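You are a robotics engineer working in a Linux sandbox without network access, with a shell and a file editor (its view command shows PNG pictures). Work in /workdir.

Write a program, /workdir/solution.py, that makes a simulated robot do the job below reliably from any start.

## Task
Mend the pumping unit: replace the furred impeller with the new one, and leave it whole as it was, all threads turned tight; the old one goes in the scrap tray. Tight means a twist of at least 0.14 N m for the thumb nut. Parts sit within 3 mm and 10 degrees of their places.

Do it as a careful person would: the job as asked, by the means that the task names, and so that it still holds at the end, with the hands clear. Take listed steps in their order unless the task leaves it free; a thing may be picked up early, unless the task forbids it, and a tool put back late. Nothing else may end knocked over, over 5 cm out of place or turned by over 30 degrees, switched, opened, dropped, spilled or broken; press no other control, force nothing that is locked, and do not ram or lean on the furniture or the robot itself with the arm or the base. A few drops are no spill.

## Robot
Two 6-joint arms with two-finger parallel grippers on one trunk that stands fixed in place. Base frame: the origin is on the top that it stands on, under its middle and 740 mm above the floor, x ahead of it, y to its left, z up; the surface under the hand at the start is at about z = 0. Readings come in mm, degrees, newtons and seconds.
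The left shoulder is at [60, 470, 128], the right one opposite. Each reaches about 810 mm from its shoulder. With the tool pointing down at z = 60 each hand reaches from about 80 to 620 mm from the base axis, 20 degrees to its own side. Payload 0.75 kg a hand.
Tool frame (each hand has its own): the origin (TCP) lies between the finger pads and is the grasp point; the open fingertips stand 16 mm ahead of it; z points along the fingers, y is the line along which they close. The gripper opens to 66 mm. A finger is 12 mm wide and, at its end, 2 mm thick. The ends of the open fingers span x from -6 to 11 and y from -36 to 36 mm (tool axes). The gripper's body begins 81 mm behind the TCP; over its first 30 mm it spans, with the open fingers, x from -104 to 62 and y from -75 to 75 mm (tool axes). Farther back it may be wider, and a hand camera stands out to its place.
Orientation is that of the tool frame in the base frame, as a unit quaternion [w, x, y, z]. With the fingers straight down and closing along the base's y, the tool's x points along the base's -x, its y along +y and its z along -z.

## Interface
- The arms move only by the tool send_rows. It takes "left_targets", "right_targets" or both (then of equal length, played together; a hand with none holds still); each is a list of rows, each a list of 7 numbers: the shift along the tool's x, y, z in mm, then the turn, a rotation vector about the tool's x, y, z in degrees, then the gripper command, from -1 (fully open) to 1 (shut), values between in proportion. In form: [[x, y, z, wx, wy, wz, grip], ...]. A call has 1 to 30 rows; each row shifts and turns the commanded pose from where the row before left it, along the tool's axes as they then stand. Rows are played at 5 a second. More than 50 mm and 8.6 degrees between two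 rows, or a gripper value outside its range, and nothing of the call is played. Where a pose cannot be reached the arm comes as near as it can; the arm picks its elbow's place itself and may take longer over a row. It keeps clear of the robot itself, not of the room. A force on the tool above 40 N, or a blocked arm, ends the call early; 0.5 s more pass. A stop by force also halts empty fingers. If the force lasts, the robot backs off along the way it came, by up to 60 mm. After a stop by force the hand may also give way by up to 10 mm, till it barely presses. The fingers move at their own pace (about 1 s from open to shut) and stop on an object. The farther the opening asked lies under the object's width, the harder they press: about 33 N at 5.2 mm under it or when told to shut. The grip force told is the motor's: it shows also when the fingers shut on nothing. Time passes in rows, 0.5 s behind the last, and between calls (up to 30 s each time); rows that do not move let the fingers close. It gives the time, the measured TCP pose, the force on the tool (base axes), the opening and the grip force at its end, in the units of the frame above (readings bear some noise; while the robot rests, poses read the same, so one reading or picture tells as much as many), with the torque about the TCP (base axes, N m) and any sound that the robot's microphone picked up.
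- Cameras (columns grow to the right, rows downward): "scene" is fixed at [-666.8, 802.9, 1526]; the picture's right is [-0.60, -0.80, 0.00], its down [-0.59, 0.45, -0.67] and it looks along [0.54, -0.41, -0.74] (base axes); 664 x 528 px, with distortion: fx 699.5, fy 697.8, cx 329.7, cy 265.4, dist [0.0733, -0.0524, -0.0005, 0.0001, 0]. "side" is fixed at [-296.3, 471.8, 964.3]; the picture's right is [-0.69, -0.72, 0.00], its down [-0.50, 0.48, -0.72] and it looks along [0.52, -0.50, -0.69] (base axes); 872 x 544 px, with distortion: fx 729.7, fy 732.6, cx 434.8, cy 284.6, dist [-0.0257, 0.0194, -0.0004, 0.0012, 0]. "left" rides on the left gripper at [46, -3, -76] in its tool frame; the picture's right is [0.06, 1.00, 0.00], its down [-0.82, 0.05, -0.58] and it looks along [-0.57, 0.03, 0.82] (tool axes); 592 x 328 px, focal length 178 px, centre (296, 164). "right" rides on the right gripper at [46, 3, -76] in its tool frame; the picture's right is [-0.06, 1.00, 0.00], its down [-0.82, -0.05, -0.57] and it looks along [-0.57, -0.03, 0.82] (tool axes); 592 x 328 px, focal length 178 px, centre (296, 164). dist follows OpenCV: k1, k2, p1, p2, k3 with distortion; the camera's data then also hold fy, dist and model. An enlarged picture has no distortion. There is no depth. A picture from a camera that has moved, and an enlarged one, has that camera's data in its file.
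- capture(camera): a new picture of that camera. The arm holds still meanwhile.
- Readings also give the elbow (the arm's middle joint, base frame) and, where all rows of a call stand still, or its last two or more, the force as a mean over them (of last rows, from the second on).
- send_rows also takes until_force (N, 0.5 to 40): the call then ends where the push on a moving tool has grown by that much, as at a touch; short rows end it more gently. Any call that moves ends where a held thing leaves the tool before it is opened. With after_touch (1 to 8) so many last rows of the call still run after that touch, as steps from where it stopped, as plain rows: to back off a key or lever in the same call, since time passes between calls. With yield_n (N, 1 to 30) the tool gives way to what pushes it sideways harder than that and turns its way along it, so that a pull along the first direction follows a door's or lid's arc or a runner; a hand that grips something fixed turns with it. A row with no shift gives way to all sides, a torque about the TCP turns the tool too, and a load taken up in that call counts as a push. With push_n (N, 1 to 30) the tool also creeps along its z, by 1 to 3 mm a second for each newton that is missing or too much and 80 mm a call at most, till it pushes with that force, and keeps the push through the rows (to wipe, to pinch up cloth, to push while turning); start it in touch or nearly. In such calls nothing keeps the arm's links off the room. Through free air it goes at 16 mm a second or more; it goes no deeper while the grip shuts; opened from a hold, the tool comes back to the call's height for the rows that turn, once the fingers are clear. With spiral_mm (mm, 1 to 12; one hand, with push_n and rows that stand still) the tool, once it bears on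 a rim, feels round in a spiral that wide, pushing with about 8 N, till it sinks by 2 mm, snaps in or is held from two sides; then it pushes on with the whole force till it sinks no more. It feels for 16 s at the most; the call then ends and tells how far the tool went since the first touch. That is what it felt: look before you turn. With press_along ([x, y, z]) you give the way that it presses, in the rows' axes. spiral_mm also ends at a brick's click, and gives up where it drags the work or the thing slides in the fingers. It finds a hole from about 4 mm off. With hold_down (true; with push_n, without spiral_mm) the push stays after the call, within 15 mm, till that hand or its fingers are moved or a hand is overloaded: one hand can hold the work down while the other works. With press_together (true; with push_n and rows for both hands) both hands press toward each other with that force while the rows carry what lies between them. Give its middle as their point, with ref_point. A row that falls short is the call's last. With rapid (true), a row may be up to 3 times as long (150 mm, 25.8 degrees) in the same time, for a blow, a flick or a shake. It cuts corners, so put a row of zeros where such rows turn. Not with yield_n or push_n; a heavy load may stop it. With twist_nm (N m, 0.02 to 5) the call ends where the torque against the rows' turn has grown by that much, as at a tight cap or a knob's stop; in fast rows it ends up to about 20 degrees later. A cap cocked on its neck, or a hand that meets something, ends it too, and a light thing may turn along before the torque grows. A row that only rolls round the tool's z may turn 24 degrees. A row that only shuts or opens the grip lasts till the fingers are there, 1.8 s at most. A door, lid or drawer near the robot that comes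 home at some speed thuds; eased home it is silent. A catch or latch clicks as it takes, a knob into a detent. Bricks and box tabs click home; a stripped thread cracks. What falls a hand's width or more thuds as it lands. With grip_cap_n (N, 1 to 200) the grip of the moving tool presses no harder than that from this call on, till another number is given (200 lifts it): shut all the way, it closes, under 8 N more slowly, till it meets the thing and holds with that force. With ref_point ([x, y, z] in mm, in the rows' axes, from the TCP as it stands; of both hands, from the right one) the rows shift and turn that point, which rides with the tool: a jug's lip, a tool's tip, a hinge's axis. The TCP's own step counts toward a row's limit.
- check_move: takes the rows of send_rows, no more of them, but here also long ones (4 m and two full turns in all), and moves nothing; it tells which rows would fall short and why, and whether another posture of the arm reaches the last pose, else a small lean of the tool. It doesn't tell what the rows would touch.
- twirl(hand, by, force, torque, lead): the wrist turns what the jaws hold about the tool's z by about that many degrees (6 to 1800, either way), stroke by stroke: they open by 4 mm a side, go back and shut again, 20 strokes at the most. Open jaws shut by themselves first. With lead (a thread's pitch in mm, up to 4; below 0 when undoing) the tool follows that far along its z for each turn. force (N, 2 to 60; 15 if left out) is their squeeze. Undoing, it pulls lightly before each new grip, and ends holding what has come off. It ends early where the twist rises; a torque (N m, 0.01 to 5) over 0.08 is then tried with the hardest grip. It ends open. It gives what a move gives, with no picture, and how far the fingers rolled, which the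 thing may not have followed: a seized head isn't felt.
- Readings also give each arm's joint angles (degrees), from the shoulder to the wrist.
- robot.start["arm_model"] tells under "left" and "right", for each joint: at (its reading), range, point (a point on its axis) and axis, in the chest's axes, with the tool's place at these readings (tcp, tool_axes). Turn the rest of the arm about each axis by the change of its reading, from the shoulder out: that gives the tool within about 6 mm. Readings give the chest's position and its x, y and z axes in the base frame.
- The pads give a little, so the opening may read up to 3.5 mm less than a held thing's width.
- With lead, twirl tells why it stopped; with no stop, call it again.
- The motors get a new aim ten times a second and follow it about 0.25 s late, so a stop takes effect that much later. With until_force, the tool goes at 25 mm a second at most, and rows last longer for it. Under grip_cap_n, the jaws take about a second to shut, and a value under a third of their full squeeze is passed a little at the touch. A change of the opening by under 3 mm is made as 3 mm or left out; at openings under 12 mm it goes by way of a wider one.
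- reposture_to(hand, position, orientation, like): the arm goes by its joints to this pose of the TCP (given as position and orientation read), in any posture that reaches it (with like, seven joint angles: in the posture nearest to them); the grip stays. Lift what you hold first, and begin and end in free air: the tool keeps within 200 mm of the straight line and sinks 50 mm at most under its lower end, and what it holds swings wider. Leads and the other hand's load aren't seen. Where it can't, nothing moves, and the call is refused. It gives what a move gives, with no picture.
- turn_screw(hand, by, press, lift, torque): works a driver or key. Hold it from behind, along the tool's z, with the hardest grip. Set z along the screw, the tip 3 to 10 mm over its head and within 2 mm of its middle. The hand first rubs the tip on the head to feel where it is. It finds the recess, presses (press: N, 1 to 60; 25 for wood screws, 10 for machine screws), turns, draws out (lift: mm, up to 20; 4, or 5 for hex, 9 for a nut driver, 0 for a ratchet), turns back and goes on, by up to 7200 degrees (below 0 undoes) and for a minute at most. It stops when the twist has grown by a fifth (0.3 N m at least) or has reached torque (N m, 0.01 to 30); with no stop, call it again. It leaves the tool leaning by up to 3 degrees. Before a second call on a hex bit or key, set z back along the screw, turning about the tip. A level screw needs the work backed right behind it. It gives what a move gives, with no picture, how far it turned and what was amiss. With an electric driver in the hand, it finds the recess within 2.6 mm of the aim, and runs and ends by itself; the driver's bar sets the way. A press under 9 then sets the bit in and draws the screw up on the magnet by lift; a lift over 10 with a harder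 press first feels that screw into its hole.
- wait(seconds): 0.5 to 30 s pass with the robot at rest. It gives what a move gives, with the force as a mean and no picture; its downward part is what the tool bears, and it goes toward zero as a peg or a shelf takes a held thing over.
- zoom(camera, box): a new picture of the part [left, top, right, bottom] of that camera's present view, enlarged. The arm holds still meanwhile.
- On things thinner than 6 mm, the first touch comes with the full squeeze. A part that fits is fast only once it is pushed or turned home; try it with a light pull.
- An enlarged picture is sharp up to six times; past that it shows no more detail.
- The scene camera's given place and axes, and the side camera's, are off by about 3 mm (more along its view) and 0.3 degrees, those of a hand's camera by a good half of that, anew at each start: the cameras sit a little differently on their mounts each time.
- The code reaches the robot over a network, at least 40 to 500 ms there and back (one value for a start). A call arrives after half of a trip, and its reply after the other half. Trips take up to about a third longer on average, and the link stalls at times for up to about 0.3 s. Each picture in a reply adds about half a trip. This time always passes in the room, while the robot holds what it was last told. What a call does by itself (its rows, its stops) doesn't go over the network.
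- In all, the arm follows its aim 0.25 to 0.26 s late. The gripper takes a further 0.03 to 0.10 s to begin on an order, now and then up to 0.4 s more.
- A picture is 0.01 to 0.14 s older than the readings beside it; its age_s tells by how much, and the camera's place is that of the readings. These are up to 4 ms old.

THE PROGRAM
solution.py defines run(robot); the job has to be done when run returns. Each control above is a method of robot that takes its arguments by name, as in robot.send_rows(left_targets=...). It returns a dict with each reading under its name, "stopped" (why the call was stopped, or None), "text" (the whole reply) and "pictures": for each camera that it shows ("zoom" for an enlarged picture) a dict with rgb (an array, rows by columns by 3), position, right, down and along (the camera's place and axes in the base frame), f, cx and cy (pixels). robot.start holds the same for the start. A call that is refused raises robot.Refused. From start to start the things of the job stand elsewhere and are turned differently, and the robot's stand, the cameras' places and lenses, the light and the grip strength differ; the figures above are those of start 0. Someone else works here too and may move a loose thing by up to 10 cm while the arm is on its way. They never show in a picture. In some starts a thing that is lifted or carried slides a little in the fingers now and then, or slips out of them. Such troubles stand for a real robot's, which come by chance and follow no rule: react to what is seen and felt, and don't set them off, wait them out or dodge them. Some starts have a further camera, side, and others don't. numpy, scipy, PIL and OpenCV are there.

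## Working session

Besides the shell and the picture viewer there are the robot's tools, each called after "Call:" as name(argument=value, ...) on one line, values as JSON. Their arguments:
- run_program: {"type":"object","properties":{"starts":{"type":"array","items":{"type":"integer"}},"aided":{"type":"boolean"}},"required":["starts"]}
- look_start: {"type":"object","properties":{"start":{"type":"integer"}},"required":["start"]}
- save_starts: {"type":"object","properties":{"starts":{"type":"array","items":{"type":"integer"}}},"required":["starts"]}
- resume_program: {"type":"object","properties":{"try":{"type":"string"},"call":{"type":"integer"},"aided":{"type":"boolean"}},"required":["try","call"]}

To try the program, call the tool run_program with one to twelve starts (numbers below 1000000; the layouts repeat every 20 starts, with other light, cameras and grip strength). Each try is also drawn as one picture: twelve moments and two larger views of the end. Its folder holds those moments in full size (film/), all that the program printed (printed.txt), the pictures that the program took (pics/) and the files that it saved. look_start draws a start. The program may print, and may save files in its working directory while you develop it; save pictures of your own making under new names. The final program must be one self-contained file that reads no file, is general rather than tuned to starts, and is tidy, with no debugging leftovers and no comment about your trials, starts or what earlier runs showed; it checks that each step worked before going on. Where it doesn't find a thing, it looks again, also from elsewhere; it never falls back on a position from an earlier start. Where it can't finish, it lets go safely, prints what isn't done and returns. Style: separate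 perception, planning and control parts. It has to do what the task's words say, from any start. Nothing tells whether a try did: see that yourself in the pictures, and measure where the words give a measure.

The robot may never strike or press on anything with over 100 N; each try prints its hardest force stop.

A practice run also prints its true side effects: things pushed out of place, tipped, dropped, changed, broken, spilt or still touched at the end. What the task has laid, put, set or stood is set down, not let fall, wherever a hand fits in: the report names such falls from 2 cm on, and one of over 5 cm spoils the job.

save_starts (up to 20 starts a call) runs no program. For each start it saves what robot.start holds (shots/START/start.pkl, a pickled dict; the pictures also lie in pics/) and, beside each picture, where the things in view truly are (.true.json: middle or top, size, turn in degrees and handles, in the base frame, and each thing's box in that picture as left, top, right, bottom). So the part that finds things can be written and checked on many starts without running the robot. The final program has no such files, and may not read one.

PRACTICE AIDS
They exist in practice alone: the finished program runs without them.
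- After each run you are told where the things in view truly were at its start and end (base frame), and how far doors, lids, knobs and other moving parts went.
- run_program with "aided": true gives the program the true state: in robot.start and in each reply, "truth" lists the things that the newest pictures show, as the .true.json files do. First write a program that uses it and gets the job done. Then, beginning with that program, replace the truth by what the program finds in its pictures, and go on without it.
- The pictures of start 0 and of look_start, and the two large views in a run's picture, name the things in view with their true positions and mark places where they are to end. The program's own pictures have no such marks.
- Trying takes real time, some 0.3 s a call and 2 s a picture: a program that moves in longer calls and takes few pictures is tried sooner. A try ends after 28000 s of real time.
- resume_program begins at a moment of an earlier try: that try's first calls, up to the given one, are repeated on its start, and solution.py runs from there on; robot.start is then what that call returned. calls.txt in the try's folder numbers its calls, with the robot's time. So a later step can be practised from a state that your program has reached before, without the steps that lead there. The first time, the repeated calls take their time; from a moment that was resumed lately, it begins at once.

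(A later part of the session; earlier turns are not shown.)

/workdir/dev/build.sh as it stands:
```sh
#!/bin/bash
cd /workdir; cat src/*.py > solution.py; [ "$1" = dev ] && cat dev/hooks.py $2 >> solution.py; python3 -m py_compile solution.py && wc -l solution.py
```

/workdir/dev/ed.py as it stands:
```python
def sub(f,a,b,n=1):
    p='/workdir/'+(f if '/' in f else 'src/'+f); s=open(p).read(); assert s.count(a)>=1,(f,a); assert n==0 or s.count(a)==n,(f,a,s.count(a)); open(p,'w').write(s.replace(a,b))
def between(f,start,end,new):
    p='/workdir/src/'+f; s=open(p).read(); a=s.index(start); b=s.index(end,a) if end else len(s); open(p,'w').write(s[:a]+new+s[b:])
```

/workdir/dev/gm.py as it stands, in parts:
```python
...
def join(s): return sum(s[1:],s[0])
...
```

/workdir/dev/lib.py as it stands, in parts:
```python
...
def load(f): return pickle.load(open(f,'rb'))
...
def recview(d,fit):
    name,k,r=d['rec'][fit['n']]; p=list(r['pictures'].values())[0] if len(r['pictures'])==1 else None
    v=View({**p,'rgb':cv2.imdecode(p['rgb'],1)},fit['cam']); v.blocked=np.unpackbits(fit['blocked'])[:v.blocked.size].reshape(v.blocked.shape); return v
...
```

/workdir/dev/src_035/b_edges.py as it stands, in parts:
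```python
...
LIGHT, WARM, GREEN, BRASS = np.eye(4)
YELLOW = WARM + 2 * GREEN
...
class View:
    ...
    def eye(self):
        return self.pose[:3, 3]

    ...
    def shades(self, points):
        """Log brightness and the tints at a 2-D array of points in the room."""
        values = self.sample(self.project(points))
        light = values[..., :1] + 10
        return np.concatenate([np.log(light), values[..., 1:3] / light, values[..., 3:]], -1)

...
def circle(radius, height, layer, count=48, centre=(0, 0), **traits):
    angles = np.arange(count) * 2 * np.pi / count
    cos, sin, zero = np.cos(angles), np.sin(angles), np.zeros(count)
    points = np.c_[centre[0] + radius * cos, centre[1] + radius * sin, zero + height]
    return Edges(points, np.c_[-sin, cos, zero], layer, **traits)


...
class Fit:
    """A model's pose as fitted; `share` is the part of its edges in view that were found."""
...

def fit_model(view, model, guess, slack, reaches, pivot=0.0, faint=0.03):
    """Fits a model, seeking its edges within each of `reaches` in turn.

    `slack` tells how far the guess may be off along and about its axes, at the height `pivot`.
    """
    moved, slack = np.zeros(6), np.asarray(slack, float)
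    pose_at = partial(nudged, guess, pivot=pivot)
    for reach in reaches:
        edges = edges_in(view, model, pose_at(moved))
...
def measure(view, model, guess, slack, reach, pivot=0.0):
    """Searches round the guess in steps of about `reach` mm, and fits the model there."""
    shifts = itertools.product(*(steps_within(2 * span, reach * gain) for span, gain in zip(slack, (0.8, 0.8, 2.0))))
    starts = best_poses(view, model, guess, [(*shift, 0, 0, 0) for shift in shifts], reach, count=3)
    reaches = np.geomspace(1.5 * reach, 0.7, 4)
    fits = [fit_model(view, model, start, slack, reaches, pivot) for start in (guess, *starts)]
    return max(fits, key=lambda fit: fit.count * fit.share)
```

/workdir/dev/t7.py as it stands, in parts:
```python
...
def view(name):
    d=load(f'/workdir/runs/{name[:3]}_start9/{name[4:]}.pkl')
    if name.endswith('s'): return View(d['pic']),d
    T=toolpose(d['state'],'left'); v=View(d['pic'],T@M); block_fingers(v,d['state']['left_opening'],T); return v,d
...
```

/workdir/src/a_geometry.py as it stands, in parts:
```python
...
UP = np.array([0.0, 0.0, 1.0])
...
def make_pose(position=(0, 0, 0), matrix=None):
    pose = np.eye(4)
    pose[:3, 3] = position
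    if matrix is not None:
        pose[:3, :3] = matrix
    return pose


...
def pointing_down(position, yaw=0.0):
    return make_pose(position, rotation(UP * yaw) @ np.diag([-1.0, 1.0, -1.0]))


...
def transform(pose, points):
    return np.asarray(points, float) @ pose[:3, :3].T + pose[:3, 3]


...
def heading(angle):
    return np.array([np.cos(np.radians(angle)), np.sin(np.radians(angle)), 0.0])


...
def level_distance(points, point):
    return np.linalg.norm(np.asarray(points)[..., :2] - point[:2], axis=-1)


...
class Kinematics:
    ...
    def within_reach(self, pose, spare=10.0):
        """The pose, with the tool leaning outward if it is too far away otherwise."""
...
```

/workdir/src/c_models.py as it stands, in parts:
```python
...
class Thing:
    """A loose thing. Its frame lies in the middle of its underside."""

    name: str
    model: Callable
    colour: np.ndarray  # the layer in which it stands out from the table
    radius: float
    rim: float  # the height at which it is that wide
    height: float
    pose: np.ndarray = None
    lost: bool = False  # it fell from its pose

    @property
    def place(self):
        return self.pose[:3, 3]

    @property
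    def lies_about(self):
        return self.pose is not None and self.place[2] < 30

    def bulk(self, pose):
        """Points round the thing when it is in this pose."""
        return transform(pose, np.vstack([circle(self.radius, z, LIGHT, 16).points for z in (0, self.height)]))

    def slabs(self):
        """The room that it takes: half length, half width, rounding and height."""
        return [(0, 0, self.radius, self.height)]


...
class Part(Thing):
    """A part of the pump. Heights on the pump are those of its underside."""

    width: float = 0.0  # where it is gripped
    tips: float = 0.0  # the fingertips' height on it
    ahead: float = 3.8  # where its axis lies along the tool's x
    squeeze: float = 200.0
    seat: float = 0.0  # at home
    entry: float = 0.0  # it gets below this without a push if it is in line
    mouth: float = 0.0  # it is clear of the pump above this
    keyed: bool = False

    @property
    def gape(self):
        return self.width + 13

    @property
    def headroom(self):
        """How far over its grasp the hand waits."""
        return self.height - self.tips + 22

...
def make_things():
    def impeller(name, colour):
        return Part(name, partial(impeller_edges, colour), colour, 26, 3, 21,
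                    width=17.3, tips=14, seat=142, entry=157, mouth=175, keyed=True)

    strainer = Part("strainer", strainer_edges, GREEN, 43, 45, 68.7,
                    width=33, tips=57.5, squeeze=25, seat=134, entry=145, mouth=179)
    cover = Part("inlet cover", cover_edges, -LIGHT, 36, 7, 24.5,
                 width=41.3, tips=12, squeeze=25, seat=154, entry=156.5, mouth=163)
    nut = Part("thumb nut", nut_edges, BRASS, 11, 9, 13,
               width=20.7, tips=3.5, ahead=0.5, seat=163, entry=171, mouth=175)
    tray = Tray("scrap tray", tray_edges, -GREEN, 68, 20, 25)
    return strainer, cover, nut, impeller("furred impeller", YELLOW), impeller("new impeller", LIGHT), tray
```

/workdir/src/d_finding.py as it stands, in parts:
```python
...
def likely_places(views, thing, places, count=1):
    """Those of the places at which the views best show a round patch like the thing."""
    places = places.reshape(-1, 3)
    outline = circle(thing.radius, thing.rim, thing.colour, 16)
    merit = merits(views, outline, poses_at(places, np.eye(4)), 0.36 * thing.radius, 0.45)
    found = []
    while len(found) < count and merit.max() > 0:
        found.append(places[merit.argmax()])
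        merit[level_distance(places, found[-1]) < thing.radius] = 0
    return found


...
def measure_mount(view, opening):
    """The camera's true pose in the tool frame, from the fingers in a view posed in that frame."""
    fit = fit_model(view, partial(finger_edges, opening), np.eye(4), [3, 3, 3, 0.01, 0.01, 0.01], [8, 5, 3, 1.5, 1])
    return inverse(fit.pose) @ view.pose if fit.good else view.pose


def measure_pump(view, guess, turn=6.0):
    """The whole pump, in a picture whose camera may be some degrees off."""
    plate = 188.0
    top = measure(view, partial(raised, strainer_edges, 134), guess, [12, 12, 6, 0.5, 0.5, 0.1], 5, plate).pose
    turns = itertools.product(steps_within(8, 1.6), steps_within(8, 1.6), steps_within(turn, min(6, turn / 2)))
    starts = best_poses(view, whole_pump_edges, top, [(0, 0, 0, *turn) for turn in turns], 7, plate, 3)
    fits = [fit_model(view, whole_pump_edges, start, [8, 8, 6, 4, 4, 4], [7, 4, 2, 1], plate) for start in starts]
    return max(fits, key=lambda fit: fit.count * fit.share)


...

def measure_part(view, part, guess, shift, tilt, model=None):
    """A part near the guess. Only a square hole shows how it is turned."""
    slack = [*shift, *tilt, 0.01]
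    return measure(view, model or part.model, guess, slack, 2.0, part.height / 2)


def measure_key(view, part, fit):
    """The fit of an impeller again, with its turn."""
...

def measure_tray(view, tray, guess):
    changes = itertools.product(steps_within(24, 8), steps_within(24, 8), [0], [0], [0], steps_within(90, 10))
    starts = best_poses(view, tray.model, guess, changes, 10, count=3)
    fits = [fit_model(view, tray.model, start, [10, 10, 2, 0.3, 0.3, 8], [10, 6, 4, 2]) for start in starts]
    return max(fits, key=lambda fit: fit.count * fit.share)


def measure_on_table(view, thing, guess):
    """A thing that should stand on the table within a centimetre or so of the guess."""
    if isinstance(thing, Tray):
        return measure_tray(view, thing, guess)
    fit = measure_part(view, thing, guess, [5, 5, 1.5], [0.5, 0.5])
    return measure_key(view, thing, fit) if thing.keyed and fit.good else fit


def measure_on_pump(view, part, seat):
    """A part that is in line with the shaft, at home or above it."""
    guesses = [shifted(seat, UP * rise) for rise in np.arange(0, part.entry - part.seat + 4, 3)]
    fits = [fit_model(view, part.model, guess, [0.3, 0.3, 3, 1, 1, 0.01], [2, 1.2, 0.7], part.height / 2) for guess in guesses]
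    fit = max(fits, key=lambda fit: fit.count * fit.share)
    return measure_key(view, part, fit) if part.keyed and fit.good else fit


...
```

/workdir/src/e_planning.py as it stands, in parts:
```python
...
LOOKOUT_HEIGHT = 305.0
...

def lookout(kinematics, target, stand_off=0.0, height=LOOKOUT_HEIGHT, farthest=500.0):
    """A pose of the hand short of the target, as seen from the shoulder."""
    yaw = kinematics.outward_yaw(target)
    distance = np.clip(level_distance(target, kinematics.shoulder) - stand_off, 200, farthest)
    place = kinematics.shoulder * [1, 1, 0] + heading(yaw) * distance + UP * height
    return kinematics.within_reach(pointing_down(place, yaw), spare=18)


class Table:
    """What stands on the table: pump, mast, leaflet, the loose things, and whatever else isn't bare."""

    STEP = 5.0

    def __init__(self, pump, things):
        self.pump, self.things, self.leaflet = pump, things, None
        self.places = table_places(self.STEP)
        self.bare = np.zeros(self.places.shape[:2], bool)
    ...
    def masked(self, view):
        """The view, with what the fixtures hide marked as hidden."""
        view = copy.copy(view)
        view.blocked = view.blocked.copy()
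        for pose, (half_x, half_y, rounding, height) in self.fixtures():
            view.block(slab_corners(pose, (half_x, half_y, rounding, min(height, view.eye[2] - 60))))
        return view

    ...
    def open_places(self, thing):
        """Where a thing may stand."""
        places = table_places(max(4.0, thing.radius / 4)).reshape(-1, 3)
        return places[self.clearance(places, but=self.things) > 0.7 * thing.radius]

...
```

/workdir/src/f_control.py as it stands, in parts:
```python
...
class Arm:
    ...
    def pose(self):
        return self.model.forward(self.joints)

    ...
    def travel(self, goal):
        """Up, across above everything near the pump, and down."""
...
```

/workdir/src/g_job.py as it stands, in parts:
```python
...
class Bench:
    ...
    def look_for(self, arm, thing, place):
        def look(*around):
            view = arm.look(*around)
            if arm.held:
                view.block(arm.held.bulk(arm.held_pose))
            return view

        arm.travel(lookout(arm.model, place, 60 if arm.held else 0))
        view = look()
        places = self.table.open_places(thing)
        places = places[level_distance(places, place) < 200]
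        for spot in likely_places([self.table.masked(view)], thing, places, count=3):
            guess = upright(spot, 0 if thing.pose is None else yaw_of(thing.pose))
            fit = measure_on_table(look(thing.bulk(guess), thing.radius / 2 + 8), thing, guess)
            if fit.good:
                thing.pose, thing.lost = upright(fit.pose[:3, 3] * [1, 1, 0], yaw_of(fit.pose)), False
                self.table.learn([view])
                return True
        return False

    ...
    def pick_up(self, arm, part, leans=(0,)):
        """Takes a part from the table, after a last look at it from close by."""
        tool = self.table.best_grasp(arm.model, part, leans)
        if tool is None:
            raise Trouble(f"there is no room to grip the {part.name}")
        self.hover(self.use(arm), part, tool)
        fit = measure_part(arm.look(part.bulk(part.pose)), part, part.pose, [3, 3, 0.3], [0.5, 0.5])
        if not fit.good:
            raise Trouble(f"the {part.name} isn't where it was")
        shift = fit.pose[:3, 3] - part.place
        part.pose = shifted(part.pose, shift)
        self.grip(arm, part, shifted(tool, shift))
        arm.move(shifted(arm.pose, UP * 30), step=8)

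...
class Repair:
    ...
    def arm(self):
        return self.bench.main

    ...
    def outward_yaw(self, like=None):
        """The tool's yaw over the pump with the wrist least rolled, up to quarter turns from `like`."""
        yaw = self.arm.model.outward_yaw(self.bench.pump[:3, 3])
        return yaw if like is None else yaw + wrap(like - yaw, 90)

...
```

```bash
cd /workdir && cat > dev/t28.py <<'E'
import sys; sys.path.insert(0,'dev')
from lib import *
things={t.name:t for t in make_things()}
T={}
for run in sorted(glob.glob('runs/038_*')+glob.glob('runs/035_*')):
    d=load(run+'/rec.pkl'); 
    for f in d['fits']:
        th=things.get(f['thing'])
        if f['fn']=='measure_part':
            v=recview(d,f); g=f['args'][0]
            parked=[s['things'][th.name][0][2,3] for n,s in d['snaps'].items() if n<f['n'] and s['things'][th.name][0] is not None and s['things'][th.name][0][2,3]<30]
            o=[measure_part(v,th,g,[3,3,z],[.5,.5]) for z in (.3,1,2,4)]
            print(run[5:],f['n'],th.name[:8].ljust(8),'parked z %.1f'%(parked[0] if parked else np.nan),' '.join('%5.1f(%.2f)'%(x.pose[2,3],x.share) for x in o))
        if f['fn']=='measure_on_table' and 'impeller' in f['thing'] and f['share']>.55:
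            v=recview(d,f); pts=transform(f['pose'],np.array([circle(r,3,LIGHT,24).points for r in (16,19,22)]))
            T.setdefault(f['thing'],[]).append(np.nanmedian(v.shades(pts).reshape(-1,4),0)[1:])
for k,v in T.items(): print(k,len(v),np.min(v,0),np.median(v,0),np.max(v,0))
E
python3 dev/t28.py | sort -k3,3 -s
```

```text
furred impeller 24 [ 0.53 -0.02  0.52] [ 0.57 -0.01  0.54] [ 0.59 -0.01  0.57]
new impeller 33 [0.03 0.   0.04] [0.04 0.   0.05] [0.14 0.02 0.18]
035_start5 187 furred i parked z nan   1.2(0.90)   1.4(0.91)   1.4(0.91)   1.4(0.91)
035_start9 187 furred i parked z nan   0.3(0.57)   2.5(0.91)   2.5(0.91)   2.5(0.91)
038_start41 180 furred i parked z nan   0.7(0.70)   2.0(0.85)   2.1(0.85)   2.1(0.85)
038_start44 181 furred i parked z nan   0.8(0.93)   1.0(0.93)   1.0(0.93)   1.0(0.93)
038_start45 181 furred i parked z nan   1.4(0.92)   1.7(0.92)   1.7(0.92)   1.7(0.92)
038_start46 180 furred i parked z nan   0.3(0.47)   3.1(0.94)   3.1(0.94)   3.1(0.94)
038_start46 191 furred i parked z -0.0   0.3(0.49)   2.9(0.93)   2.9(0.93)   2.9(0.93)
038_start46 202 furred i parked z -0.0   0.3(0.47)   2.9(0.93)   2.9(0.93)   2.9(0.93)
038_start46 213 furred i parked z -0.0   0.3(0.46)   2.8(0.98)   2.9(0.98)   2.9(0.97)
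038_start46 224 furred i parked z -0.0   0.4(0.54)   2.9(0.98)   2.9(0.98)   2.9(0.98)
038_start47 235 furred i parked z nan   1.4(0.95)   1.7(0.96)   1.7(0.96)   1.7(0.96)
038_start47 282 furred i parked z 2.4   1.5(0.94)   2.0(0.94)   2.0(0.94)   2.0(0.94)
038_start47 329 furred i parked z 2.4   0.4(0.52)   2.6(0.94)   2.7(0.94)   2.7(0.94)
038_start47 335 furred i parked z 2.4   1.4(0.94)   2.0(0.96)   2.0(0.96)   2.0(0.96)
035_start0 383 inlet co parked z 0.0  -0.3(0.88)  -0.3(0.88)  -0.3(0.88)  -0.3(0.88)
038_start41 336 inlet co parked z 0.9   0.4(0.99)   0.4(0.99)   0.4(0.99)   0.4(0.99)
038_start41 364 inlet co parked z 0.9   1.1(0.86)   1.3(0.86)   1.3(0.87)   1.3(0.87)
038_start44 370 inlet co parked z -0.0  -0.2(1.00)  -0.2(1.00)  -0.2(1.00)  -0.2(1.00)
038_start45 366 inlet co parked z 5.5   0.2(1.00)   0.3(1.00)   0.3(1.00)   0.3(1.00)
038_start53 420 inlet co parked z 0.5   0.2(0.93)   0.2(0.93)   0.2(0.93)   0.2(0.93)
038_start54 363 inlet co parked z 0.2   0.3(0.89)   0.3(0.89)   0.3(0.89)   0.3(0.89)
038_start58 360 inlet co parked z 2.1   1.5(0.99)   1.6(0.99)   1.6(0.99)   1.6(0.99)
035_start0 214 new impe parked z 0.0   0.4(0.52)   2.5(0.88)   2.5(0.88)   2.5(0.88)
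035_start13 229 new impe parked z 0.0   0.4(0.93)   0.5(0.93)   0.5(0.93)   0.5(0.93)
035_start13 251 new impe parked z 0.0   0.3(0.96)   0.4(0.97)   0.4(0.97)   0.4(0.97)
035_start13 272 new impe parked z 0.0   0.4(0.96)   0.5(0.97)   0.5(0.97)   0.5(0.97)
035_start13 293 new impe parked z 0.0   0.4(0.92)   0.5(0.92)   0.5(0.92)   0.5(0.92)
035_start13 314 new impe parked z 0.0   0.3(0.93)   0.4(0.93)   0.4(0.93)   0.4(0.93)
035_start13 335 new impe parked z 0.0   0.3(0.92)   0.4(0.92)   0.4(0.93)   0.4(0.93)
035_start5 217 new impe parked z 0.0   0.1(0.88)   0.2(0.88)   0.2(0.88)   0.2(0.87)
035_start9 235 new impe parked z 0.0   1.2(0.89)   1.6(0.90)   1.7(0.90)   1.7(0.90)
038_start41 216 new impe parked z 0.0   0.8(0.86)   1.0(0.88)   1.0(0.88)   1.0(0.88)
038_start44 219 new impe parked z 0.0   0.0(0.00)   0.0(0.00)   0.0(0.00)   0.0(0.00)
038_start44 230 new impe parked z 0.0  -0.5(0.79)  -0.9(0.85)  -0.9(0.85)  -0.9(0.85)
038_start45 220 new impe parked z 0.0   0.2(0.86)   0.3(0.85)   0.3(0.85)   0.3(0.85)
038_start53 262 new impe parked z 0.0   0.6(0.89)   0.7(0.89)   0.7(0.89)   0.7(0.89)
038_start53 285 new impe parked z 0.0   0.6(0.89)   0.7(0.91)   0.7(0.91)   0.7(0.91)
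038_start54 215 new impe parked z 0.0   1.0(0.82)   1.4(0.85)   1.4(0.85)   1.4(0.85)
038_start58 214 new impe parked z 0.0   1.1(0.73)   1.9(0.89)   2.0(0.91)   1.9(0.91)
035_start0 425 strainer parked z 1.3   0.3(0.69)   1.9(0.91)   1.9(0.91)   1.9(0.90)
038_start41 397 strainer parked z 0.2   0.7(0.90)   0.9(0.94)   0.9(0.96)   0.9(0.94)
038_start44 407 strainer parked z 1.5   0.1(0.76)   1.8(0.84)   1.9(0.87)   2.1(0.91)
038_start45 399 strainer parked z 0.2   0.6(0.89)   0.7(0.89)   0.7(0.89)   0.7(0.89)
038_start53 454 strainer parked z 0.2   0.6(0.94)   0.9(0.94)   1.0(0.94)   1.0(0.94)
038_start54 404 strainer parked z 0.8   0.7(0.93)   0.9(0.96)   0.9(0.96)   0.9(0.96)
038_start58 397 strainer parked z 0.7   0.6(0.89)   0.7(0.89)   0.7(0.89)   0.7(0.89)
035_start0 263 thumb nu parked z 1.3   0.0(0.90)   0.1(0.89)  -2.9(0.90)  -2.7(0.91)
035_start5 255 thumb nu parked z -1.1  -0.0(0.76)  -0.7(0.78)  -3.4(0.91)  -3.2(0.90)
035_start5 413 thumb nu parked z -1.1  -0.1(0.84)  -0.4(0.87)  -3.8(0.94)  -3.5(0.94)
035_start9 275 thumb nu parked z 0.0  -0.0(0.80)  -0.3(0.80)  -2.8(0.88)  -4.1(0.89)
035_start9 425 thumb nu parked z 0.0  -0.0(0.71)  -0.2(0.72)  -3.1(0.90)  -2.9(0.88)
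038_start41 251 thumb nu parked z -0.3   0.0(0.82)   0.1(0.81)  -2.9(0.87)  -4.1(0.89)
038_start44 274 thumb nu parked z -0.4  -0.1(0.76)  -0.8(0.83)  -2.5(0.89)  -4.2(0.90)
038_start45 255 thumb nu parked z -0.3  -0.1(0.82)  -0.5(0.82)  -2.1(0.90)  -3.3(0.88)
038_start45 272 thumb nu parked z -0.3  -0.1(0.85)  -0.7(0.89)  -1.2(0.90)  -1.9(0.94)
038_start53 326 thumb nu parked z 0.0  -0.0(0.85)  -0.4(0.86)  -1.8(0.90)  -1.8(0.89)
038_start54 262 thumb nu parked z -0.2  -0.0(0.77)  -0.3(0.78)  -1.8(0.93)  -2.6(0.94)
038_start58 265 thumb nu parked z -0.4  -0.2(0.81)  -1.3(0.80)  -3.6(0.89)  -4.3(0.92)
```

```bash
cd /workdir && cat dev/ed.py && python3 - <<'E'
import sys; sys.path.insert(0,'dev')
from ed import *
D,E_,G,C='src/d_finding.py','src/e_planning.py','src/g_job.py','src/c_models.py'
sub(D,'''    fit = fit_model(view, partial(finger_edges, opening), np.eye(4), [3, 3, 3, 0.01, 0.01, 0.01], [8, 5, 3, 1.5, 1])
    return''','''    fit = best_fit(fit_model(view, partial(finger_edges, opening), make_pose(shift), [3, 3, 3, 0.01, 0.01, 0.01], [5, 3, 1.5, 1])
                   for shift in itertools.product((-3, 0, 3), repeat=3))
    return''')
sub(D,'''0.36 * thing.radius, 0.45)''','''thing.blur, 0.35)''')
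sub(D,'''    fits = [fit_model(view, whole_pump_edges, start, [8, 8, 6, 4, 4, 4], [7, 4, 2, 1], plate) for start in starts]
    return max(fits, key=lambda fit: fit.count * fit.share)''','''    return best_fit(fit_model(view, whole_pump_edges, start, [8, 8, 6, 4, 4, 4], [7, 4, 2, 1], plate) for start in starts)''')
sub(D,'''    fits = [fit_model(view, tray.model, start, [10, 10, 2, 0.3, 0.3, 8], [10, 6, 4, 2]) for start in starts]
    return max(fits, key=lambda fit: fit.count * fit.share)''','''    return best_fit(fit_model(view, tray.model, start, [10, 10, 2, 0.3, 0.3, 8], [10, 6, 4, 2]) for start in starts)''')
sub(D,'''    fits = [fit_model(view, part.model, guess, [0.3, 0.3, 3, 1, 1, 0.01], [2, 1.2, 0.7], part.height / 2) for guess in guesses]
    fit = max(fits, key=lambda fit: fit.count * fit.share)
''','''    fit = best_fit(fit_model(view, part.model, guess, [0.3, 0.3, 3, 1, 1, 0.01], [2, 1.2, 0.7], part.height / 2) for guess in guesses)
''')
sub(D,'''    fit = measure_part(view, thing, guess, [5, 5, 1.5], [0.5, 0.5])
    return measure_key(view, thing, fit) if thing.keyed and fit.good else fit
''','''    fit = measure_part(view, thing, guess, [5, 5, 1.5], [0.5, 0.5])
    if not (thing.keyed and fit.good):
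        return fit
    return measure_key(view, thing, fit) if shows_fur(view, fit.pose) == thing.furred else Fit(guess)
''')
sub(D,'''def measure_tray(''','''def shows_fur(view, pose):
    """Whether the impeller in this pose is the brown one."""
    rings = np.array([circle(radius, 3, WARM, 24).points for radius in (16, 19, 22)])
    return np.nanmedian(view.shades(transform(pose, rings)) @ WARM) > 0.33


def measure_tray(''')
sub(D,'''def measure_part(view, part, guess, shift, tilt, model=None):''','''def measure_part(view, part, guess, shift, tilt):''')
sub(D,'model or part.model','part.model')
B='src/b_edges.py'
sub(B,'''    fits = [fit_model(view, model, start, slack, reaches, pivot) for start in (guess, *starts)]
    return max(fits, key=lambda fit: fit.count * fit.share)''','''    return best_fit(fit_model(view, model, start, slack, reaches, pivot) for start in (guess, *starts))''')
sub(B,'''def fit_model(''','''def best_fit(fits):
    return max(fits, key=lambda fit: fit.count * fit.share)


def fit_model(''')
sub(C,'''    height: float
    pose''','''    height: float
    blur: float  # how far from its outline it is compared with the table
    pose''')
sub(C,'''    keyed: bool = False
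''','''    keyed: bool = False
    furred: bool = False
''')
sub(C,'''    def impeller(name, colour):
        return Part(name, partial(impeller_edges, colour), colour, 26, 3, 21,
                    width=17.3, tips=14, seat=142, entry=157, mouth=175, keyed=True)''','''    def impeller(name, colour, furred):
        return Part(name, partial(impeller_edges, colour), colour, 26, 3, 21, 5,
                    width=17.3, tips=14, seat=142, entry=157, mouth=175, keyed=True, furred=furred)''')
sub(C,'43, 45, 68.7,','43, 45, 68.7, 15,'); sub(C,'36, 7, 24.5,','36, 7, 24.5, 10,'); sub(C,'11, 9, 13,','11, 9, 13, 4,'); sub(C,'68, 20, 25)','68, 20, 25, 24)')
sub(C,'impeller("furred impeller", YELLOW), impeller("new impeller", LIGHT)','impeller("furred impeller", YELLOW, True), impeller("new impeller", LIGHT, False)')
sub(E_,'max(4.0, thing.radius / 4)','max(4.0, 0.7 * thing.blur)')
between(E_,'def lookout(','class Table:','''def lookout(kinematics, target, stand_off=0.0, height=LOOKOUT_HEIGHT, farthest=500.0, aside=0.0):
    """A pose of the hand short of the target and aside of it, as seen from the shoulder."""
    yaw = kinematics.outward_yaw(target)
    distance = np.clip(level_distance(target, kinematics.shoulder) - stand_off, 200, farthest)
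    swing = -np.copysign(np.degrees(aside / distance), yaw)
    place = kinematics.shoulder * [1, 1, 0] + heading(yaw + swing) * distance + UP * height
    return kinematics.within_reach(pointing_down(place, yaw + swing / 2), spare=18)


''')
sub(G,'''        arm.travel(lookout(arm.model, place, 60 if arm.held else 0))
''','''        past_load = dict(stand_off=40, height=LOOKOUT_HEIGHT + 20, aside=170) if arm.held else {}
        arm.travel(lookout(arm.model, place, **past_load))
''')
sub(G,'''        for spot in likely_places([self.table.masked(view)], thing, places, count=3):
''','''        for spot in likely_places([self.table.masked(view)], thing, places, count=3) + [place]:
''')
sub(G,'[3, 3, 0.3], [0.5, 0.5])','[3, 3, part.radius / 18], [0.5, 0.5])')
E
grep -n "class Table" -B3 src/e_planning.py; dev/build.sh dev
```

```text
def sub(f,a,b,n=1):
    p='/workdir/'+(f if '/' in f else 'src/'+f); s=open(p).read(); assert s.count(a)>=1,(f,a); assert n==0 or s.count(a)==n,(f,a,s.count(a)); open(p,'w').write(s.replace(a,b))
def between(f,start,end,new):
    p='/workdir/src/'+f; s=open(p).read(); a=s.index(start); b=s.index(end,a) if end else len(s); open(p,'w').write(s[:a]+new+s[b:])
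44-    return kinematics.within_reach(pointing_down(place, yaw), spare=18)
45-
46-
47:class Table:
1803 solution.pyTraceback (most recent call last):
  File "<stdin>", line 57, in <module>
  File "/workdir/dev/ed.py", line 4, in between
    p='/workdir/src/'+f; s=open(p).read(); a=s.index(start); b=s.index(end,a) if end else len(s); open(p,'w').write(s[:a]+new+s[b:])
                           ~~~~^^^
FileNotFoundError: [Errno 2] No such file or directory: '/workdir/src/src/e_planning.py'
```

```bash
cd /workdir && python3 - <<'E'
import sys; sys.path.insert(0,'dev')
from ed import *
G='g_job.py'
between('e_planning.py','def lookout(','class Table:','''def lookout(kinematics, target, stand_off=0.0, height=LOOKOUT_HEIGHT, farthest=500.0, aside=0.0):
    """A pose of the hand short of the target and aside of it, as seen from the shoulder."""
    yaw = kinematics.outward_yaw(target)
    distance = np.clip(level_distance(target, kinematics.shoulder) - stand_off, 200, farthest)
    swing = -np.copysign(np.degrees(aside / distance), yaw)
    place = kinematics.shoulder * [1, 1, 0] + heading(yaw + swing) * distance + UP * height
    return kinematics.within_reach(pointing_down(place, yaw + swing / 2), spare=18)


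''')
sub(G,'''        arm.travel(lookout(arm.model, place, 60 if arm.held else 0))
''','''        past_load = dict(stand_off=40, height=LOOKOUT_HEIGHT + 20, aside=170) if arm.held else {}
        arm.travel(lookout(arm.model, place, **past_load))
''')
sub(G,'''        for spot in likely_places([self.table.masked(view)], thing, places, count=3):
''','''        for spot in likely_places([self.table.masked(view)], thing, places, count=3) + [place]:
''')
sub(G,'[3, 3, 0.3], [0.5, 0.5])','[3, 3, part.radius / 18], [0.5, 0.5])')
E
dev/build.sh dev
```

```text
1805 solution.py
```

Call:
run_program(starts=[60,62,63,66,67,68,69,70,71,72,75,76], aided=true)

```text
start 60: the program ran to its end; ended at 732 s after 391 calls; force stops 1, the hardest at 40 N; side effects: none; picture: runs/039_start60/film.png
truly, at the start (base frame, mm): new impeller middle [332.0, -177.0, 11.0], turned -7.0 degrees; inlet cover middle [250.0, 0.0, 166.0], turned -90.0 degrees; strainer middle [250.0, 0.0, 168.0], turned -90.0 degrees; scrap top [282.0, -312.0, 4.0], turned -79.0 degrees; leaflet middle [431.0, 332.0, 133.0], turned -85.0 degrees; scrap tray middle [282.0, -312.0, 13.0], turned -79.0 degrees
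truly, at the end (base frame, mm): new impeller middle [250.0, 0.0, 153.0], turned 0.0 degrees; strainer middle [250.0, 0.0, 168.0], turned -89.0 degrees; furred impeller middle [283.0, -310.0, 15.0], turned -90.0 degrees; scrap top [282.0, -312.0, 4.0], turned -79.0 degrees; leaflet middle [431.0, 332.0, 133.0], turned -85.0 degrees; scrap tray middle [282.0, -312.0, 13.0], turned -79.0 degrees
Trouble: the new impeller isn't where it was.
The pump is mended.
calls 391 sim 731.9 real 1011 cpu 38

start 62: the program ran to its end; ended at 936 s after 485 calls; force stops 0; side effects: none; picture: runs/039_start62/film.png
truly, at the start (base frame, mm): new impeller middle [94.0, -108.0, 11.0], turned -62.0 degrees; inlet cover middle [200.0, 50.0, 166.0], turned -90.0 degrees; strainer middle [200.0, 50.0, 168.0], turned -90.0 degrees; scrap top [264.0, -276.0, 4.0], turned -60.0 degrees; scrap tray middle [264.0, -276.0, 13.0], turned -60.0 degrees; leaflet middle [516.0, 339.0, 133.0], turned -97.0 degrees
truly, at the end (base frame, mm): new impeller middle [94.0, -108.0, 11.0], turned -62.0 degrees; thumb nut middle [193.0, 69.0, 157.0], turned -122.0 degrees; inlet cover middle [66.0, 204.0, 12.0], turned -57.0 degrees; strainer middle [186.0, 234.0, 34.0], turned -73.0 degrees; furred impeller middle [200.0, 50.0, 153.0], turned -90.0 degrees; scrap top [264.0, -276.0, 4.0], turned -60.0 degrees; scrap tray middle [264.0, -276.0, 13.0], turned -60.0 degrees; leaflet middle [516.0, 339.0, 133.0], turned -97.0 degrees
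Trouble: the thumb nut slipped out of the fingers.
Trouble: the thumb nut is nowhere to be seen.
Trouble: the thumb nut is nowhere to be seen.
Trouble: the thumb nut is nowhere to be seen.
Trouble: the thumb nut is nowhere to be seen.
Not done: take off the thumb nut; put the furred impeller in the scrap tray; fit the new impeller; screw the thumb nut tight; put on the inlet cover; put on the strainer.
calls 485 sim 935.3 real 1101 cpu 55

start 63: the program ran to its end; ended at 1016 s after 453 calls; force stops 2, the hardest at 45 N; side effects: none; picture: runs/039_start63/film.png
truly, at the start (base frame, mm): new impeller middle [136.0, -87.0, 11.0], turned 81.0 degrees; inlet cover middle [200.0, 100.0, 166.0], turned -90.0 degrees; strainer middle [200.0, 100.0, 168.0], turned -90.0 degrees; scrap top [318.0, -160.0, 4.0], turned -65.0 degrees; leaflet middle [446.0, 476.0, 133.0], turned -101.0 degrees; scrap tray middle [318.0, -160.0, 13.0], turned -65.0 degrees
truly, at the end (base frame, mm): new impeller middle [200.0, 100.0, 153.0], turned 95.0 degrees; inlet cover middle [200.0, 100.0, 166.0], turned -90.0 degrees; strainer middle [200.0, 100.0, 168.0], turned -90.0 degrees; furred impeller middle [315.0, -160.0, 15.0], turned 0.0 degrees; scrap top [318.0, -160.0, 4.0], turned -65.0 degrees; leaflet middle [446.0, 476.0, 133.0], turned -101.0 degrees
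Trouble: the new impeller isn't where it was.
The pump is mended.
calls 453 sim 1015.5 real 1298 cpu 43

start 66: the program ran to its end; ended at 837 s after 387 calls; force stops 1, the hardest at 41 N; side effects: none; picture: runs/039_start66/film.png
truly, at the start (base frame, mm): new impeller middle [183.0, 89.0, 11.0], turned 50.0 degrees; inlet cover middle [300.0, 100.0, 166.0], turned -90.0 degrees; strainer middle [300.0, 100.0, 168.0], turned -90.0 degrees; scrap top [313.0, -129.0, 4.0], turned -92.0 degrees; scrap tray middle [313.0, -129.0, 13.0], turned -92.0 degrees; leaflet middle [525.0, 462.0, 133.0], turned -104.0 degrees
truly, at the end (base frame, mm): new impeller middle [300.0, 100.0, 153.0], turned -177.0 degrees; thumb nut middle [300.0, 100.0, 170.0], turned -28.0 degrees; inlet cover middle [300.0, 100.0, 166.0], turned -94.0 degrees; strainer middle [300.0, 100.0, 168.0], turned -91.0 degrees; furred impeller middle [309.0, -133.0, 15.0], turned -165.0 degrees; scrap top [313.0, -129.0, 4.0], turned -92.0 degrees; leaflet middle [525.0, 462.0, 133.0], turned -104.0 degrees
The pump is mended.
calls 387 sim 837.2 real 1112 cpu 40

start 67: the program ran to its end; ended at 866 s after 422 calls; force stops 1, the hardest at 42 N; side effects: none; picture: runs/039_start67/film.png
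truly, at the start (base frame, mm): new impeller middle [155.0, 48.0, 11.0], turned 123.0 degrees; inlet cover middle [300.0, 50.0, 166.0], turned -90.0 degrees; strainer middle [300.0, 50.0, 168.0], turned -90.0 degrees; scrap top [375.0, -221.0, 4.0], turned -110.0 degrees; scrap tray middle [375.0, -221.0, 13.0], turned -110.0 degrees
truly, at the end (base frame, mm): new impeller middle [300.0, 50.0, 153.0], turned -178.0 degrees; thumb nut middle [300.0, 50.0, 170.0], turned 34.0 degrees; inlet cover middle [300.0, 50.0, 166.0], turned -85.0 degrees; strainer middle [300.0, 50.0, 168.0], turned -91.0 degrees; furred impeller middle [376.0, -219.0, 15.0], turned -180.0 degrees; scrap top [375.0, -221.0, 4.0], turned -110.0 degrees; leaflet middle [487.0, 462.0, 133.0], turned -84.0 degrees; scrap tray middle [375.0, -221.0, 13.0], turned -110.0 degrees
The pump is mended.
calls 422 sim 865.5 real 1160 cpu 41

start 68: the program ran to its end; ended at 705 s after 376 calls; force stops 0; side effects: none; picture: runs/039_start68/film.png
truly, at the start (base frame, mm): new impeller middle [118.0, -172.0, 11.0], turned -97.0 degrees; inlet cover middle [200.0, 0.0, 166.0], turned -90.0 degrees; strainer middle [200.0, 0.0, 168.0], turned -90.0 degrees; scrap top [233.0, -327.0, 4.0], turned -73.0 degrees; leaflet middle [416.0, 348.0, 133.0], turned -82.0 degrees; scrap tray middle [233.0, -327.0, 13.0], turned -73.0 degrees
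truly, at the end (base frame, mm): new impeller middle [200.0, 0.0, 153.0], turned -91.0 degrees; inlet cover middle [200.0, 0.0, 166.0], turned -90.0 degrees; strainer middle [200.0, 0.0, 168.0], turned -95.0 degrees; furred impeller middle [233.0, -325.0, 15.0], turned -90.0 degrees; scrap top [233.0, -327.0, 4.0], turned -73.0 degrees; leaflet middle [416.0, 348.0, 133.0], turned -82.0 degrees; scrap tray middle [233.0, -327.0, 13.0], turned -73.0 degrees
The pump is mended.
calls 376 sim 704.8 real 976 cpu 36

start 69: the program ran to its end; ended at 833 s after 405 calls; force stops 0; side effects: none; picture: runs/039_start69/film.png
truly, at the start (base frame, mm): new impeller middle [187.0, -16.0, 11.0], turned -19.0 degrees; inlet cover middle [300.0, 100.0, 166.0], turned -90.0 degrees; strainer middle [300.0, 100.0, 168.0], turned -90.0 degrees; scrap top [322.0, -190.0, 4.0], turned -61.0 degrees; scrap tray middle [322.0, -190.0, 13.0], turned -61.0 degrees
truly, at the end (base frame, mm): new impeller middle [300.0, 100.0, 153.0], turned -3.0 degrees; thumb nut middle [300.0, 100.0, 170.0], turned -6.0 degrees; inlet cover middle [300.0, 100.0, 166.0], turned -90.0 degrees; strainer middle [300.0, 100.0, 168.0], turned -90.0 degrees; furred impeller middle [318.0, -188.0, 15.0], turned 180.0 degrees; scrap top [322.0, -190.0, 4.0], turned -61.0 degrees; leaflet middle [489.0, 455.0, 133.0], turned -95.0 degrees; scrap tray middle [322.0, -190.0, 13.0], turned -61.0 degrees
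The pump is mended.
calls 405 sim 832.5 real 1080 cpu 39

start 70: the program ran to its end; ended at 821 s after 408 calls; force stops 1, the hardest at 40 N; side effects: none; picture: runs/039_start70/film.png
truly, at the start (base frame, mm): new impeller middle [283.0, -71.0, 11.0], turned -70.0 degrees; inlet cover middle [200.0, 100.0, 166.0], turned -90.0 degrees; strainer middle [200.0, 100.0, 168.0], turned -90.0 degrees; scrap top [99.0, -193.0, 4.0], turned -63.0 degrees; leaflet middle [524.0, 327.0, 133.0], turned -99.0 degrees; scrap tray middle [99.0, -193.0, 13.0], turned -63.0 degrees
truly, at the end (base frame, mm): inlet cover middle [200.0, 100.0, 166.0], turned -90.0 degrees; strainer middle [200.0, 100.0, 168.0], turned -90.0 degrees; furred impeller middle [96.0, -193.0, 15.0], turned 29.0 degrees; scrap top [99.0, -193.0, 4.0], turned -63.0 degrees; leaflet middle [524.0, 327.0, 133.0], turned -99.0 degrees; scrap tray middle [99.0, -193.0, 13.0], turned -63.0 degrees
The pump is mended.
calls 408 sim 821.2 real 1070 cpu 41

start 71: the program ran to its end; ended at 741 s after 470 calls; force stops 0; side effects: none; picture: runs/039_start71/film.png
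truly, at the start (base frame, mm): new impeller middle [153.0, -71.0, 11.0], turned -135.0 degrees; inlet cover middle [200.0, 100.0, 166.0], turned -90.0 degrees; strainer middle [200.0, 100.0, 168.0], turned -90.0 degrees; scrap top [205.0, -198.0, 4.0], turned -87.0 degrees; leaflet middle [461.0, 378.0, 133.0], turned -90.0 degrees; scrap tray middle [205.0, -198.0, 13.0], turned -87.0 degrees
truly, at the end (base frame, mm): new impeller middle [153.0, -71.0, 11.0], turned -135.0 degrees; thumb nut middle [180.0, 100.0, 162.0], turned 131.0 degrees; inlet cover middle [138.0, 259.0, 12.0], turned -44.0 degrees; strainer middle [242.0, 275.0, 34.0], turned -75.0 degrees; furred impeller middle [200.0, 100.0, 153.0], turned -90.0 degrees; scrap top [205.0, -198.0, 4.0], turned -87.0 degrees; leaflet middle [461.0, 378.0, 133.0], turned -90.0 degrees; scrap tray middle [205.0, -198.0, 13.0], turned -87.0 degrees
Trouble: the thumb nut slipped out of the fingers.
Trouble: the thumb nut is nowhere to be seen.
Trouble: the thumb nut is nowhere to be seen.
Trouble: the thumb nut is nowhere to be seen.
Trouble: the thumb nut is nowhere to be seen.
Not done: take off the thumb nut; put the furred impeller in the scrap tray; fit the new impeller; screw the thumb nut tight; put on the inlet cover; put on the strainer.
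calls 470 sim 741.0 real 914 cpu 55

start 72: the program ran to its end; ended at 834 s after 404 calls; force stops 0; side effects: none; picture: runs/039_start72/film.png
truly, at the start (base frame, mm): new impeller middle [140.0, -221.0, 11.0], turned -125.0 degrees; inlet cover middle [150.0, 0.0, 166.0], turned -90.0 degrees; strainer middle [150.0, 0.0, 168.0], turned -90.0 degrees; scrap top [289.0, -251.0, 4.0], turned -94.0 degrees; leaflet middle [424.0, 301.0, 133.0], turned -89.0 degrees; scrap tray middle [289.0, -251.0, 13.0], turned -94.0 degrees
truly, at the end (base frame, mm): new impeller middle [150.0, 0.0, 153.0], turned 174.0 degrees; inlet cover middle [150.0, 0.0, 166.0], turned -89.0 degrees; strainer middle [150.0, 0.0, 168.0], turned -90.0 degrees; furred impeller middle [286.0, -257.0, 15.0], turned -90.0 degrees; scrap top [289.0, -251.0, 4.0], turned -94.0 degrees; leaflet middle [424.0, 301.0, 133.0], turned -89.0 degrees; scrap tray middle [289.0, -251.0, 13.0], turned -94.0 degrees
The pump is mended.
calls 404 sim 834.3 real 1112 cpu 35

start 75: the program ran to its end; ended at 784 s after 405 calls; force stops 0; side effects: none; picture: runs/039_start75/film.png
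truly, at the start (base frame, mm): new impeller middle [143.0, -32.0, 11.0], turned -115.0 degrees; inlet cover middle [300.0, 100.0, 166.0], turned -90.0 degrees; strainer middle [300.0, 100.0, 168.0], turned -90.0 degrees; scrap top [225.0, -186.0, 4.0], turned -121.0 degrees; scrap tray middle [225.0, -186.0, 13.0], turned -121.0 degrees; leaflet middle [506.0, 315.0, 133.0], turned -81.0 degrees
truly, at the end (base frame, mm): new impeller middle [300.0, 100.0, 153.0], turned -91.0 degrees; thumb nut middle [300.0, 100.0, 170.0], turned -132.0 degrees; inlet cover middle [300.0, 100.0, 166.0], turned -84.0 degrees; strainer middle [300.0, 100.0, 168.0], turned -91.0 degrees; furred impeller middle [220.0, -186.0, 15.0], turned -165.0 degrees; scrap top [225.0, -185.0, 4.0], turned -121.0 degrees; leaflet middle [506.0, 315.0, 133.0], turned -81.0 degrees; scrap tray middle [225.0, -185.0, 13.0], turned -121.0 degrees
The pump is mended.
calls 405 sim 784.3 real 1058 cpu 39

start 76: the program ran to its end; ended at 871 s after 433 calls; force stops 1, the hardest at 42 N; side effects: none; picture: runs/039_start76/film.png
truly, at the start (base frame, mm): new impeller middle [216.0, -93.0, 11.0], turned -138.0 degrees; inlet cover middle [150.0, 50.0, 166.0], turned -90.0 degrees; strainer middle [150.0, 50.0, 168.0], turned -90.0 degrees; scrap top [79.0, -266.0, 4.0], turned -78.0 degrees; leaflet middle [456.0, 231.0, 133.0], turned -101.0 degrees; scrap tray middle [79.0, -266.0, 13.0], turned -78.0 degrees
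truly, at the end (base frame, mm): new impeller middle [150.0, 50.0, 153.0], turned -90.0 degrees; thumb nut middle [150.0, 50.0, 170.0], turned 22.0 degrees; inlet cover middle [150.0, 50.0, 166.0], turned -90.0 degrees; strainer middle [150.0, 50.0, 168.0], turned -89.0 degrees; furred impeller middle [80.0, -271.0, 15.0], turned 15.0 degrees; scrap top [79.0, -266.0, 4.0], turned -78.0 degrees; leaflet middle [456.0, 231.0, 133.0], turned -101.0 degrees; scrap tray middle [79.0, -266.0, 13.0], turned -78.0 degrees
The pump is mended.
calls 433 sim 870.9 real 1122 cpu 41
```

```bash
cd /workdir && for r in 62 71; do n=$(grep -m1 "slipped" runs/039_start$r/log.txt | awk '{print $1}'); echo == $r $n; dev/L 039_start$r $((n-12)) $((n+10)); done
```

```text
== 62 131
 119 290.8 move l err [-0. 0.2 -4.5 0.5 0.2 -0. ] at <212.7 61.1 187.6 y84.2 t0.5> F[ -1.2 4.1 -14.7] tw -0.00 o 20.2 q6 -160 
 119 290.8 regrip_nut 167.26 160.00
 122 298.2 roll l 319.56 at <212.2 61.8 188.1 y124.6 t0.6> F[-1.3 3.4 -3.1] tw 0.03 o 34.1 q6 160 False
 122 298.2 grip left thumb nut <212.4 62.0 186.8 y124.6 t0.0> 200
 122 298.2 settle l err [-0.2 -0.2 1.3 0.6 0.2 0. ] at <212.2 61.8 188.1 y124.6 t0.6> F[-1.3 3.4 -3.1] tw 0.03 o 34.1 q6 160 
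 124 301.4 shut l 200 at <212.2 61.7 188.3 y124.5 t0.6> F[-1.5 3.7 -0.1] tw 0.00 o 20.3 q6 160 
 125 305.6 roll l -320.09 at <212.9 61.9 189.3 y84.2 t0.6> F[-0.7 1.9 -2.9] tw -0.01 o 20.2 q6 -159 False
 126 308.1 move l err [-0.3 0.4 1.5 0.2 0.1 -0. ] at <212.6 62.3 195.7 y84.2 t0.9> F[-1.5 5.1 -5.4] tw -0.02 o 20.2 q6 -160 
 127 310.9 move l err [-0.2 0.9 1. 0.2 0.1 -0. ] at <212.4 63.2 204.7 y84.2 t1.2> F[-1.6 4.2 -5.3] tw 0.02 o 20.2 q6 -160 
 128 313.1 move l err [-0.1 0.3 0.4 0. -0. -0. ] at <212.5 62.6 211.8 y84.2 t0.9> F[-1.9 5.2 -5.6] tw -0.03 o 20.2 q6 -160 
 128 313.1 park left .
 128 313.1 set_down left <315.0 230.0 0.0 y180.0 t0.0>
 129 315.6 move l err [-0.2 0.8 1.3 -0.1 0.1 -0.3] at <212.3 63.4 237.3 y83.8 t0.9> F[-4.2 11.3 -6. ] tw 0.01 o 20.2 q6 -159 
 130 318.3 !! stopped in row 7 (left hand): the held thing left the tool; the commanded pose is now the measured one
 131 319.8 move raised Trouble('the thumb nut slipped out of the fingers')
 131 319.8 set_down raised Trouble('the thumb nut slipped out of the fingers')
 131 319.8 park raised Trouble('the thumb nut slipped out of the fingers')
 131 319.8 remove raised Trouble('the thumb nut slipped out of the fingers')
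 131 319.8 clear_hands
 131 319.8 remove thumb nut
 131 319.8 inspect thumb nut
 131 319.8 hover left thumb nut <212.8 61.1 182.5 y-72.3 t0.0>
 133 326.6 move l err [ 0.7 1.2 1.8 -0.2 -0.3 0.1] at <213.5 62.3 232.8 y-72.2 t0.3> F[-2.9 10.8 -5. ] tw -0.01 o 33.9 q6 -3 
 134 328.8 move l err [-0.2 -1.3 -1.4 0.3 -0. -0.2] at <212.7 59.9 212.6 y-72.5 t0.3> F[ 1.1 -2.5 4. ] tw 0.01 o 33.9 q6 -3 
 135 328.8 * pump top off by [ 0.1 -0.3 -0.1] y0.2 t0.6> 0.89/155
 136 328.8 * measure_on_pump thumb nut <212.7 61.6 163.0 y-80.9 t0.0> -> <212.5 61.6 164.2 y-80.9 t0.5> 0.41/39 TRUE [193.0, 69.0] z144.0 y-122.0 t146
 136 328.8 find thumb nut
 136 328.8 look_for left thumb nut [240.1 110.5 0. ]
 137 332.6 move l err [-0. -0.4 1.5 -0.1 -0.1 0.1] at <212.5 59.8 232.5 y-72.5 t0.2> F[-3.3 11.2 -5.7] tw 0.01 o 33.9 q6 -3 
 138 335.2 move l err [-1.7 0.9 -3.4 -0.1 0.1 -0.3] at <238.4 111.4 301.6 y-66.8 t0.1> F[-0.3 -0.5 -4.8] tw 0.04 o 33.9 q6 -3 
 140 335.2 * measure_on_table thumb nut <240.1 110.5 0.0 y-80.9 t0.0> -> <239.4 107.2 -0.2 y-80.9 t0.0> 0.30/26 TRUE [193.0, 69.0] z144.0 y-122.0 t146
 140 335.2 fixed_views
== 71 128
 116 249.2 roll l -320.41 at <199.4 101.4 186.4 y89.2 t0.1> F[-1.6 3.2 1.4] tw -0.07 o 20.5 q6 -159 False
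 117 251.3 move l err [ 0. -0.2 -4.8 0.8 0.3 0. ] at <199.4 101.2 186.6 y89.2 t1.0> F[ -3.7 9.8 -17.9] tw -0.04 o 20.5 q6 -159 
 117 251.3 regrip_nut 167.26 160.00
 120 257.8 roll l 319.32 at <199.5 100.4 188.0 y130.1 t0.9> F[ 0.1 -0.6 -0.6] tw 0.02 o 33.5 q6 160 False
 120 257.8 grip left thumb nut <199.3 100.9 186.8 y130.1 t0.0> 200
 120 257.8 settle l err [ 0.2 -0.5 1.2 0.7 0.5 0. ] at <199.5 100.4 188.0 y130.1 t0.9> F[ 0.1 -0.6 -0.6] tw 0.02 o 33.5 q6 160 
 122 260.4 shut l 200 at <199.2 100.4 188.1 y129.7 t0.9> F[-0.6 0.6 -0.1] tw -0.02 o 20.9 q6 160 
 123 264.3 roll l -320.09 at <199.7 100.6 189.6 y89.1 t1.0> F[-0.5 0.8 -1.1] tw -0.05 o 20.9 q6 -159 False
 124 266.5 move l err [-0.5 -0.2 -0.1 0. 0.2 -0.3] at <199.2 100.4 194.5 y88.8 t1.1> F[ 0.2 -1.2 -1.9] tw -0.02 o 20.9 q6 -159 
 125 269.0 move l err [-0.2 0.3 0.7 0.2 -0. -0.1] at <199.1 100.6 203.2 y88.7 t1.2> F[-0.3 0.5 -5.6] tw 0.01 o 20.9 q6 -159 
 126 270.9 move l err [-0. -0.1 -0. 0. -0. -0.1] at <199.2 100.3 210.2 y88.7 t1.1> F[-0.1 0.5 -5.1] tw -0.02 o 20.9 q6 -159 
 126 270.9 park left .
 126 270.9 set_down left <300.0 365.0 0.0 y-105.0 t0.0>
 127 273.1 !! stopped in row 4 (left hand): the held thing left the tool; the commanded pose is now the measured one
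 128 274.3 move raised Trouble('the thumb nut slipped out of the fingers')
 128 274.3 set_down raised Trouble('the thumb nut slipped out of the fingers')
 128 274.3 park raised Trouble('the thumb nut slipped out of the fingers')
 128 274.3 remove raised Trouble('the thumb nut slipped out of the fingers')
 128 274.3 clear_hands
 129 276.2 move l err [ 0. 0. 0.3 -0.1 -0.1 -0.1] at <199.2 100.9 245.3 y88.7 t1.1> F[-2.9 7.1 -4.9] tw 0.01 o 0.0 q6 -159 
 129 276.2 remove thumb nut
 129 276.2 inspect thumb nut
 130 276.2 * pump top off by [-0.3 0.5 -0.7] y-0.1 t0.7> 0.74/120
 131 276.2 * measure_on_pump thumb nut <199.6 100.5 163.0 y-40.9 t0.0> -> <199.5 100.6 168.3 y-40.9 t0.3> 0.37/31 TRUE [180.0, 100.0] z153.0 y131.0 t1
 131 276.2 find thumb nut
 131 276.2 look_for left thumb nut [198.9 100.7 0. ]
 132 283.2 move l err [ 0.1 0.7 3. -0.1 -0.2 0.1] at <199.0 101.4 308.0 y-69.7 t0.3> F[-2.5 8. -6.2] tw 0.03 o 0.0 q6 -1 
 134 283.2 * measure_on_table thumb nut <198.9 100.7 0.0 y-40.9 t0.0> -> <206.0 106.9 -0.0 y-40.9 t0.0> 0.25/22 TRUE [180.0, 100.0] z153.0 y131.0 t166
 134 283.2 fixed_views
 136 283.2 look_for left thumb nut [200. 288. 0.]
 137 288.2 move l err [ 0.1 2.7 1.5 -0.8 0.1 -0.2] at <200.1 290.7 306.5 y-52.9 t0.8> F[ 3.6 -5.9 3.8] tw 0.03 o 0.0 q6 0 
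```

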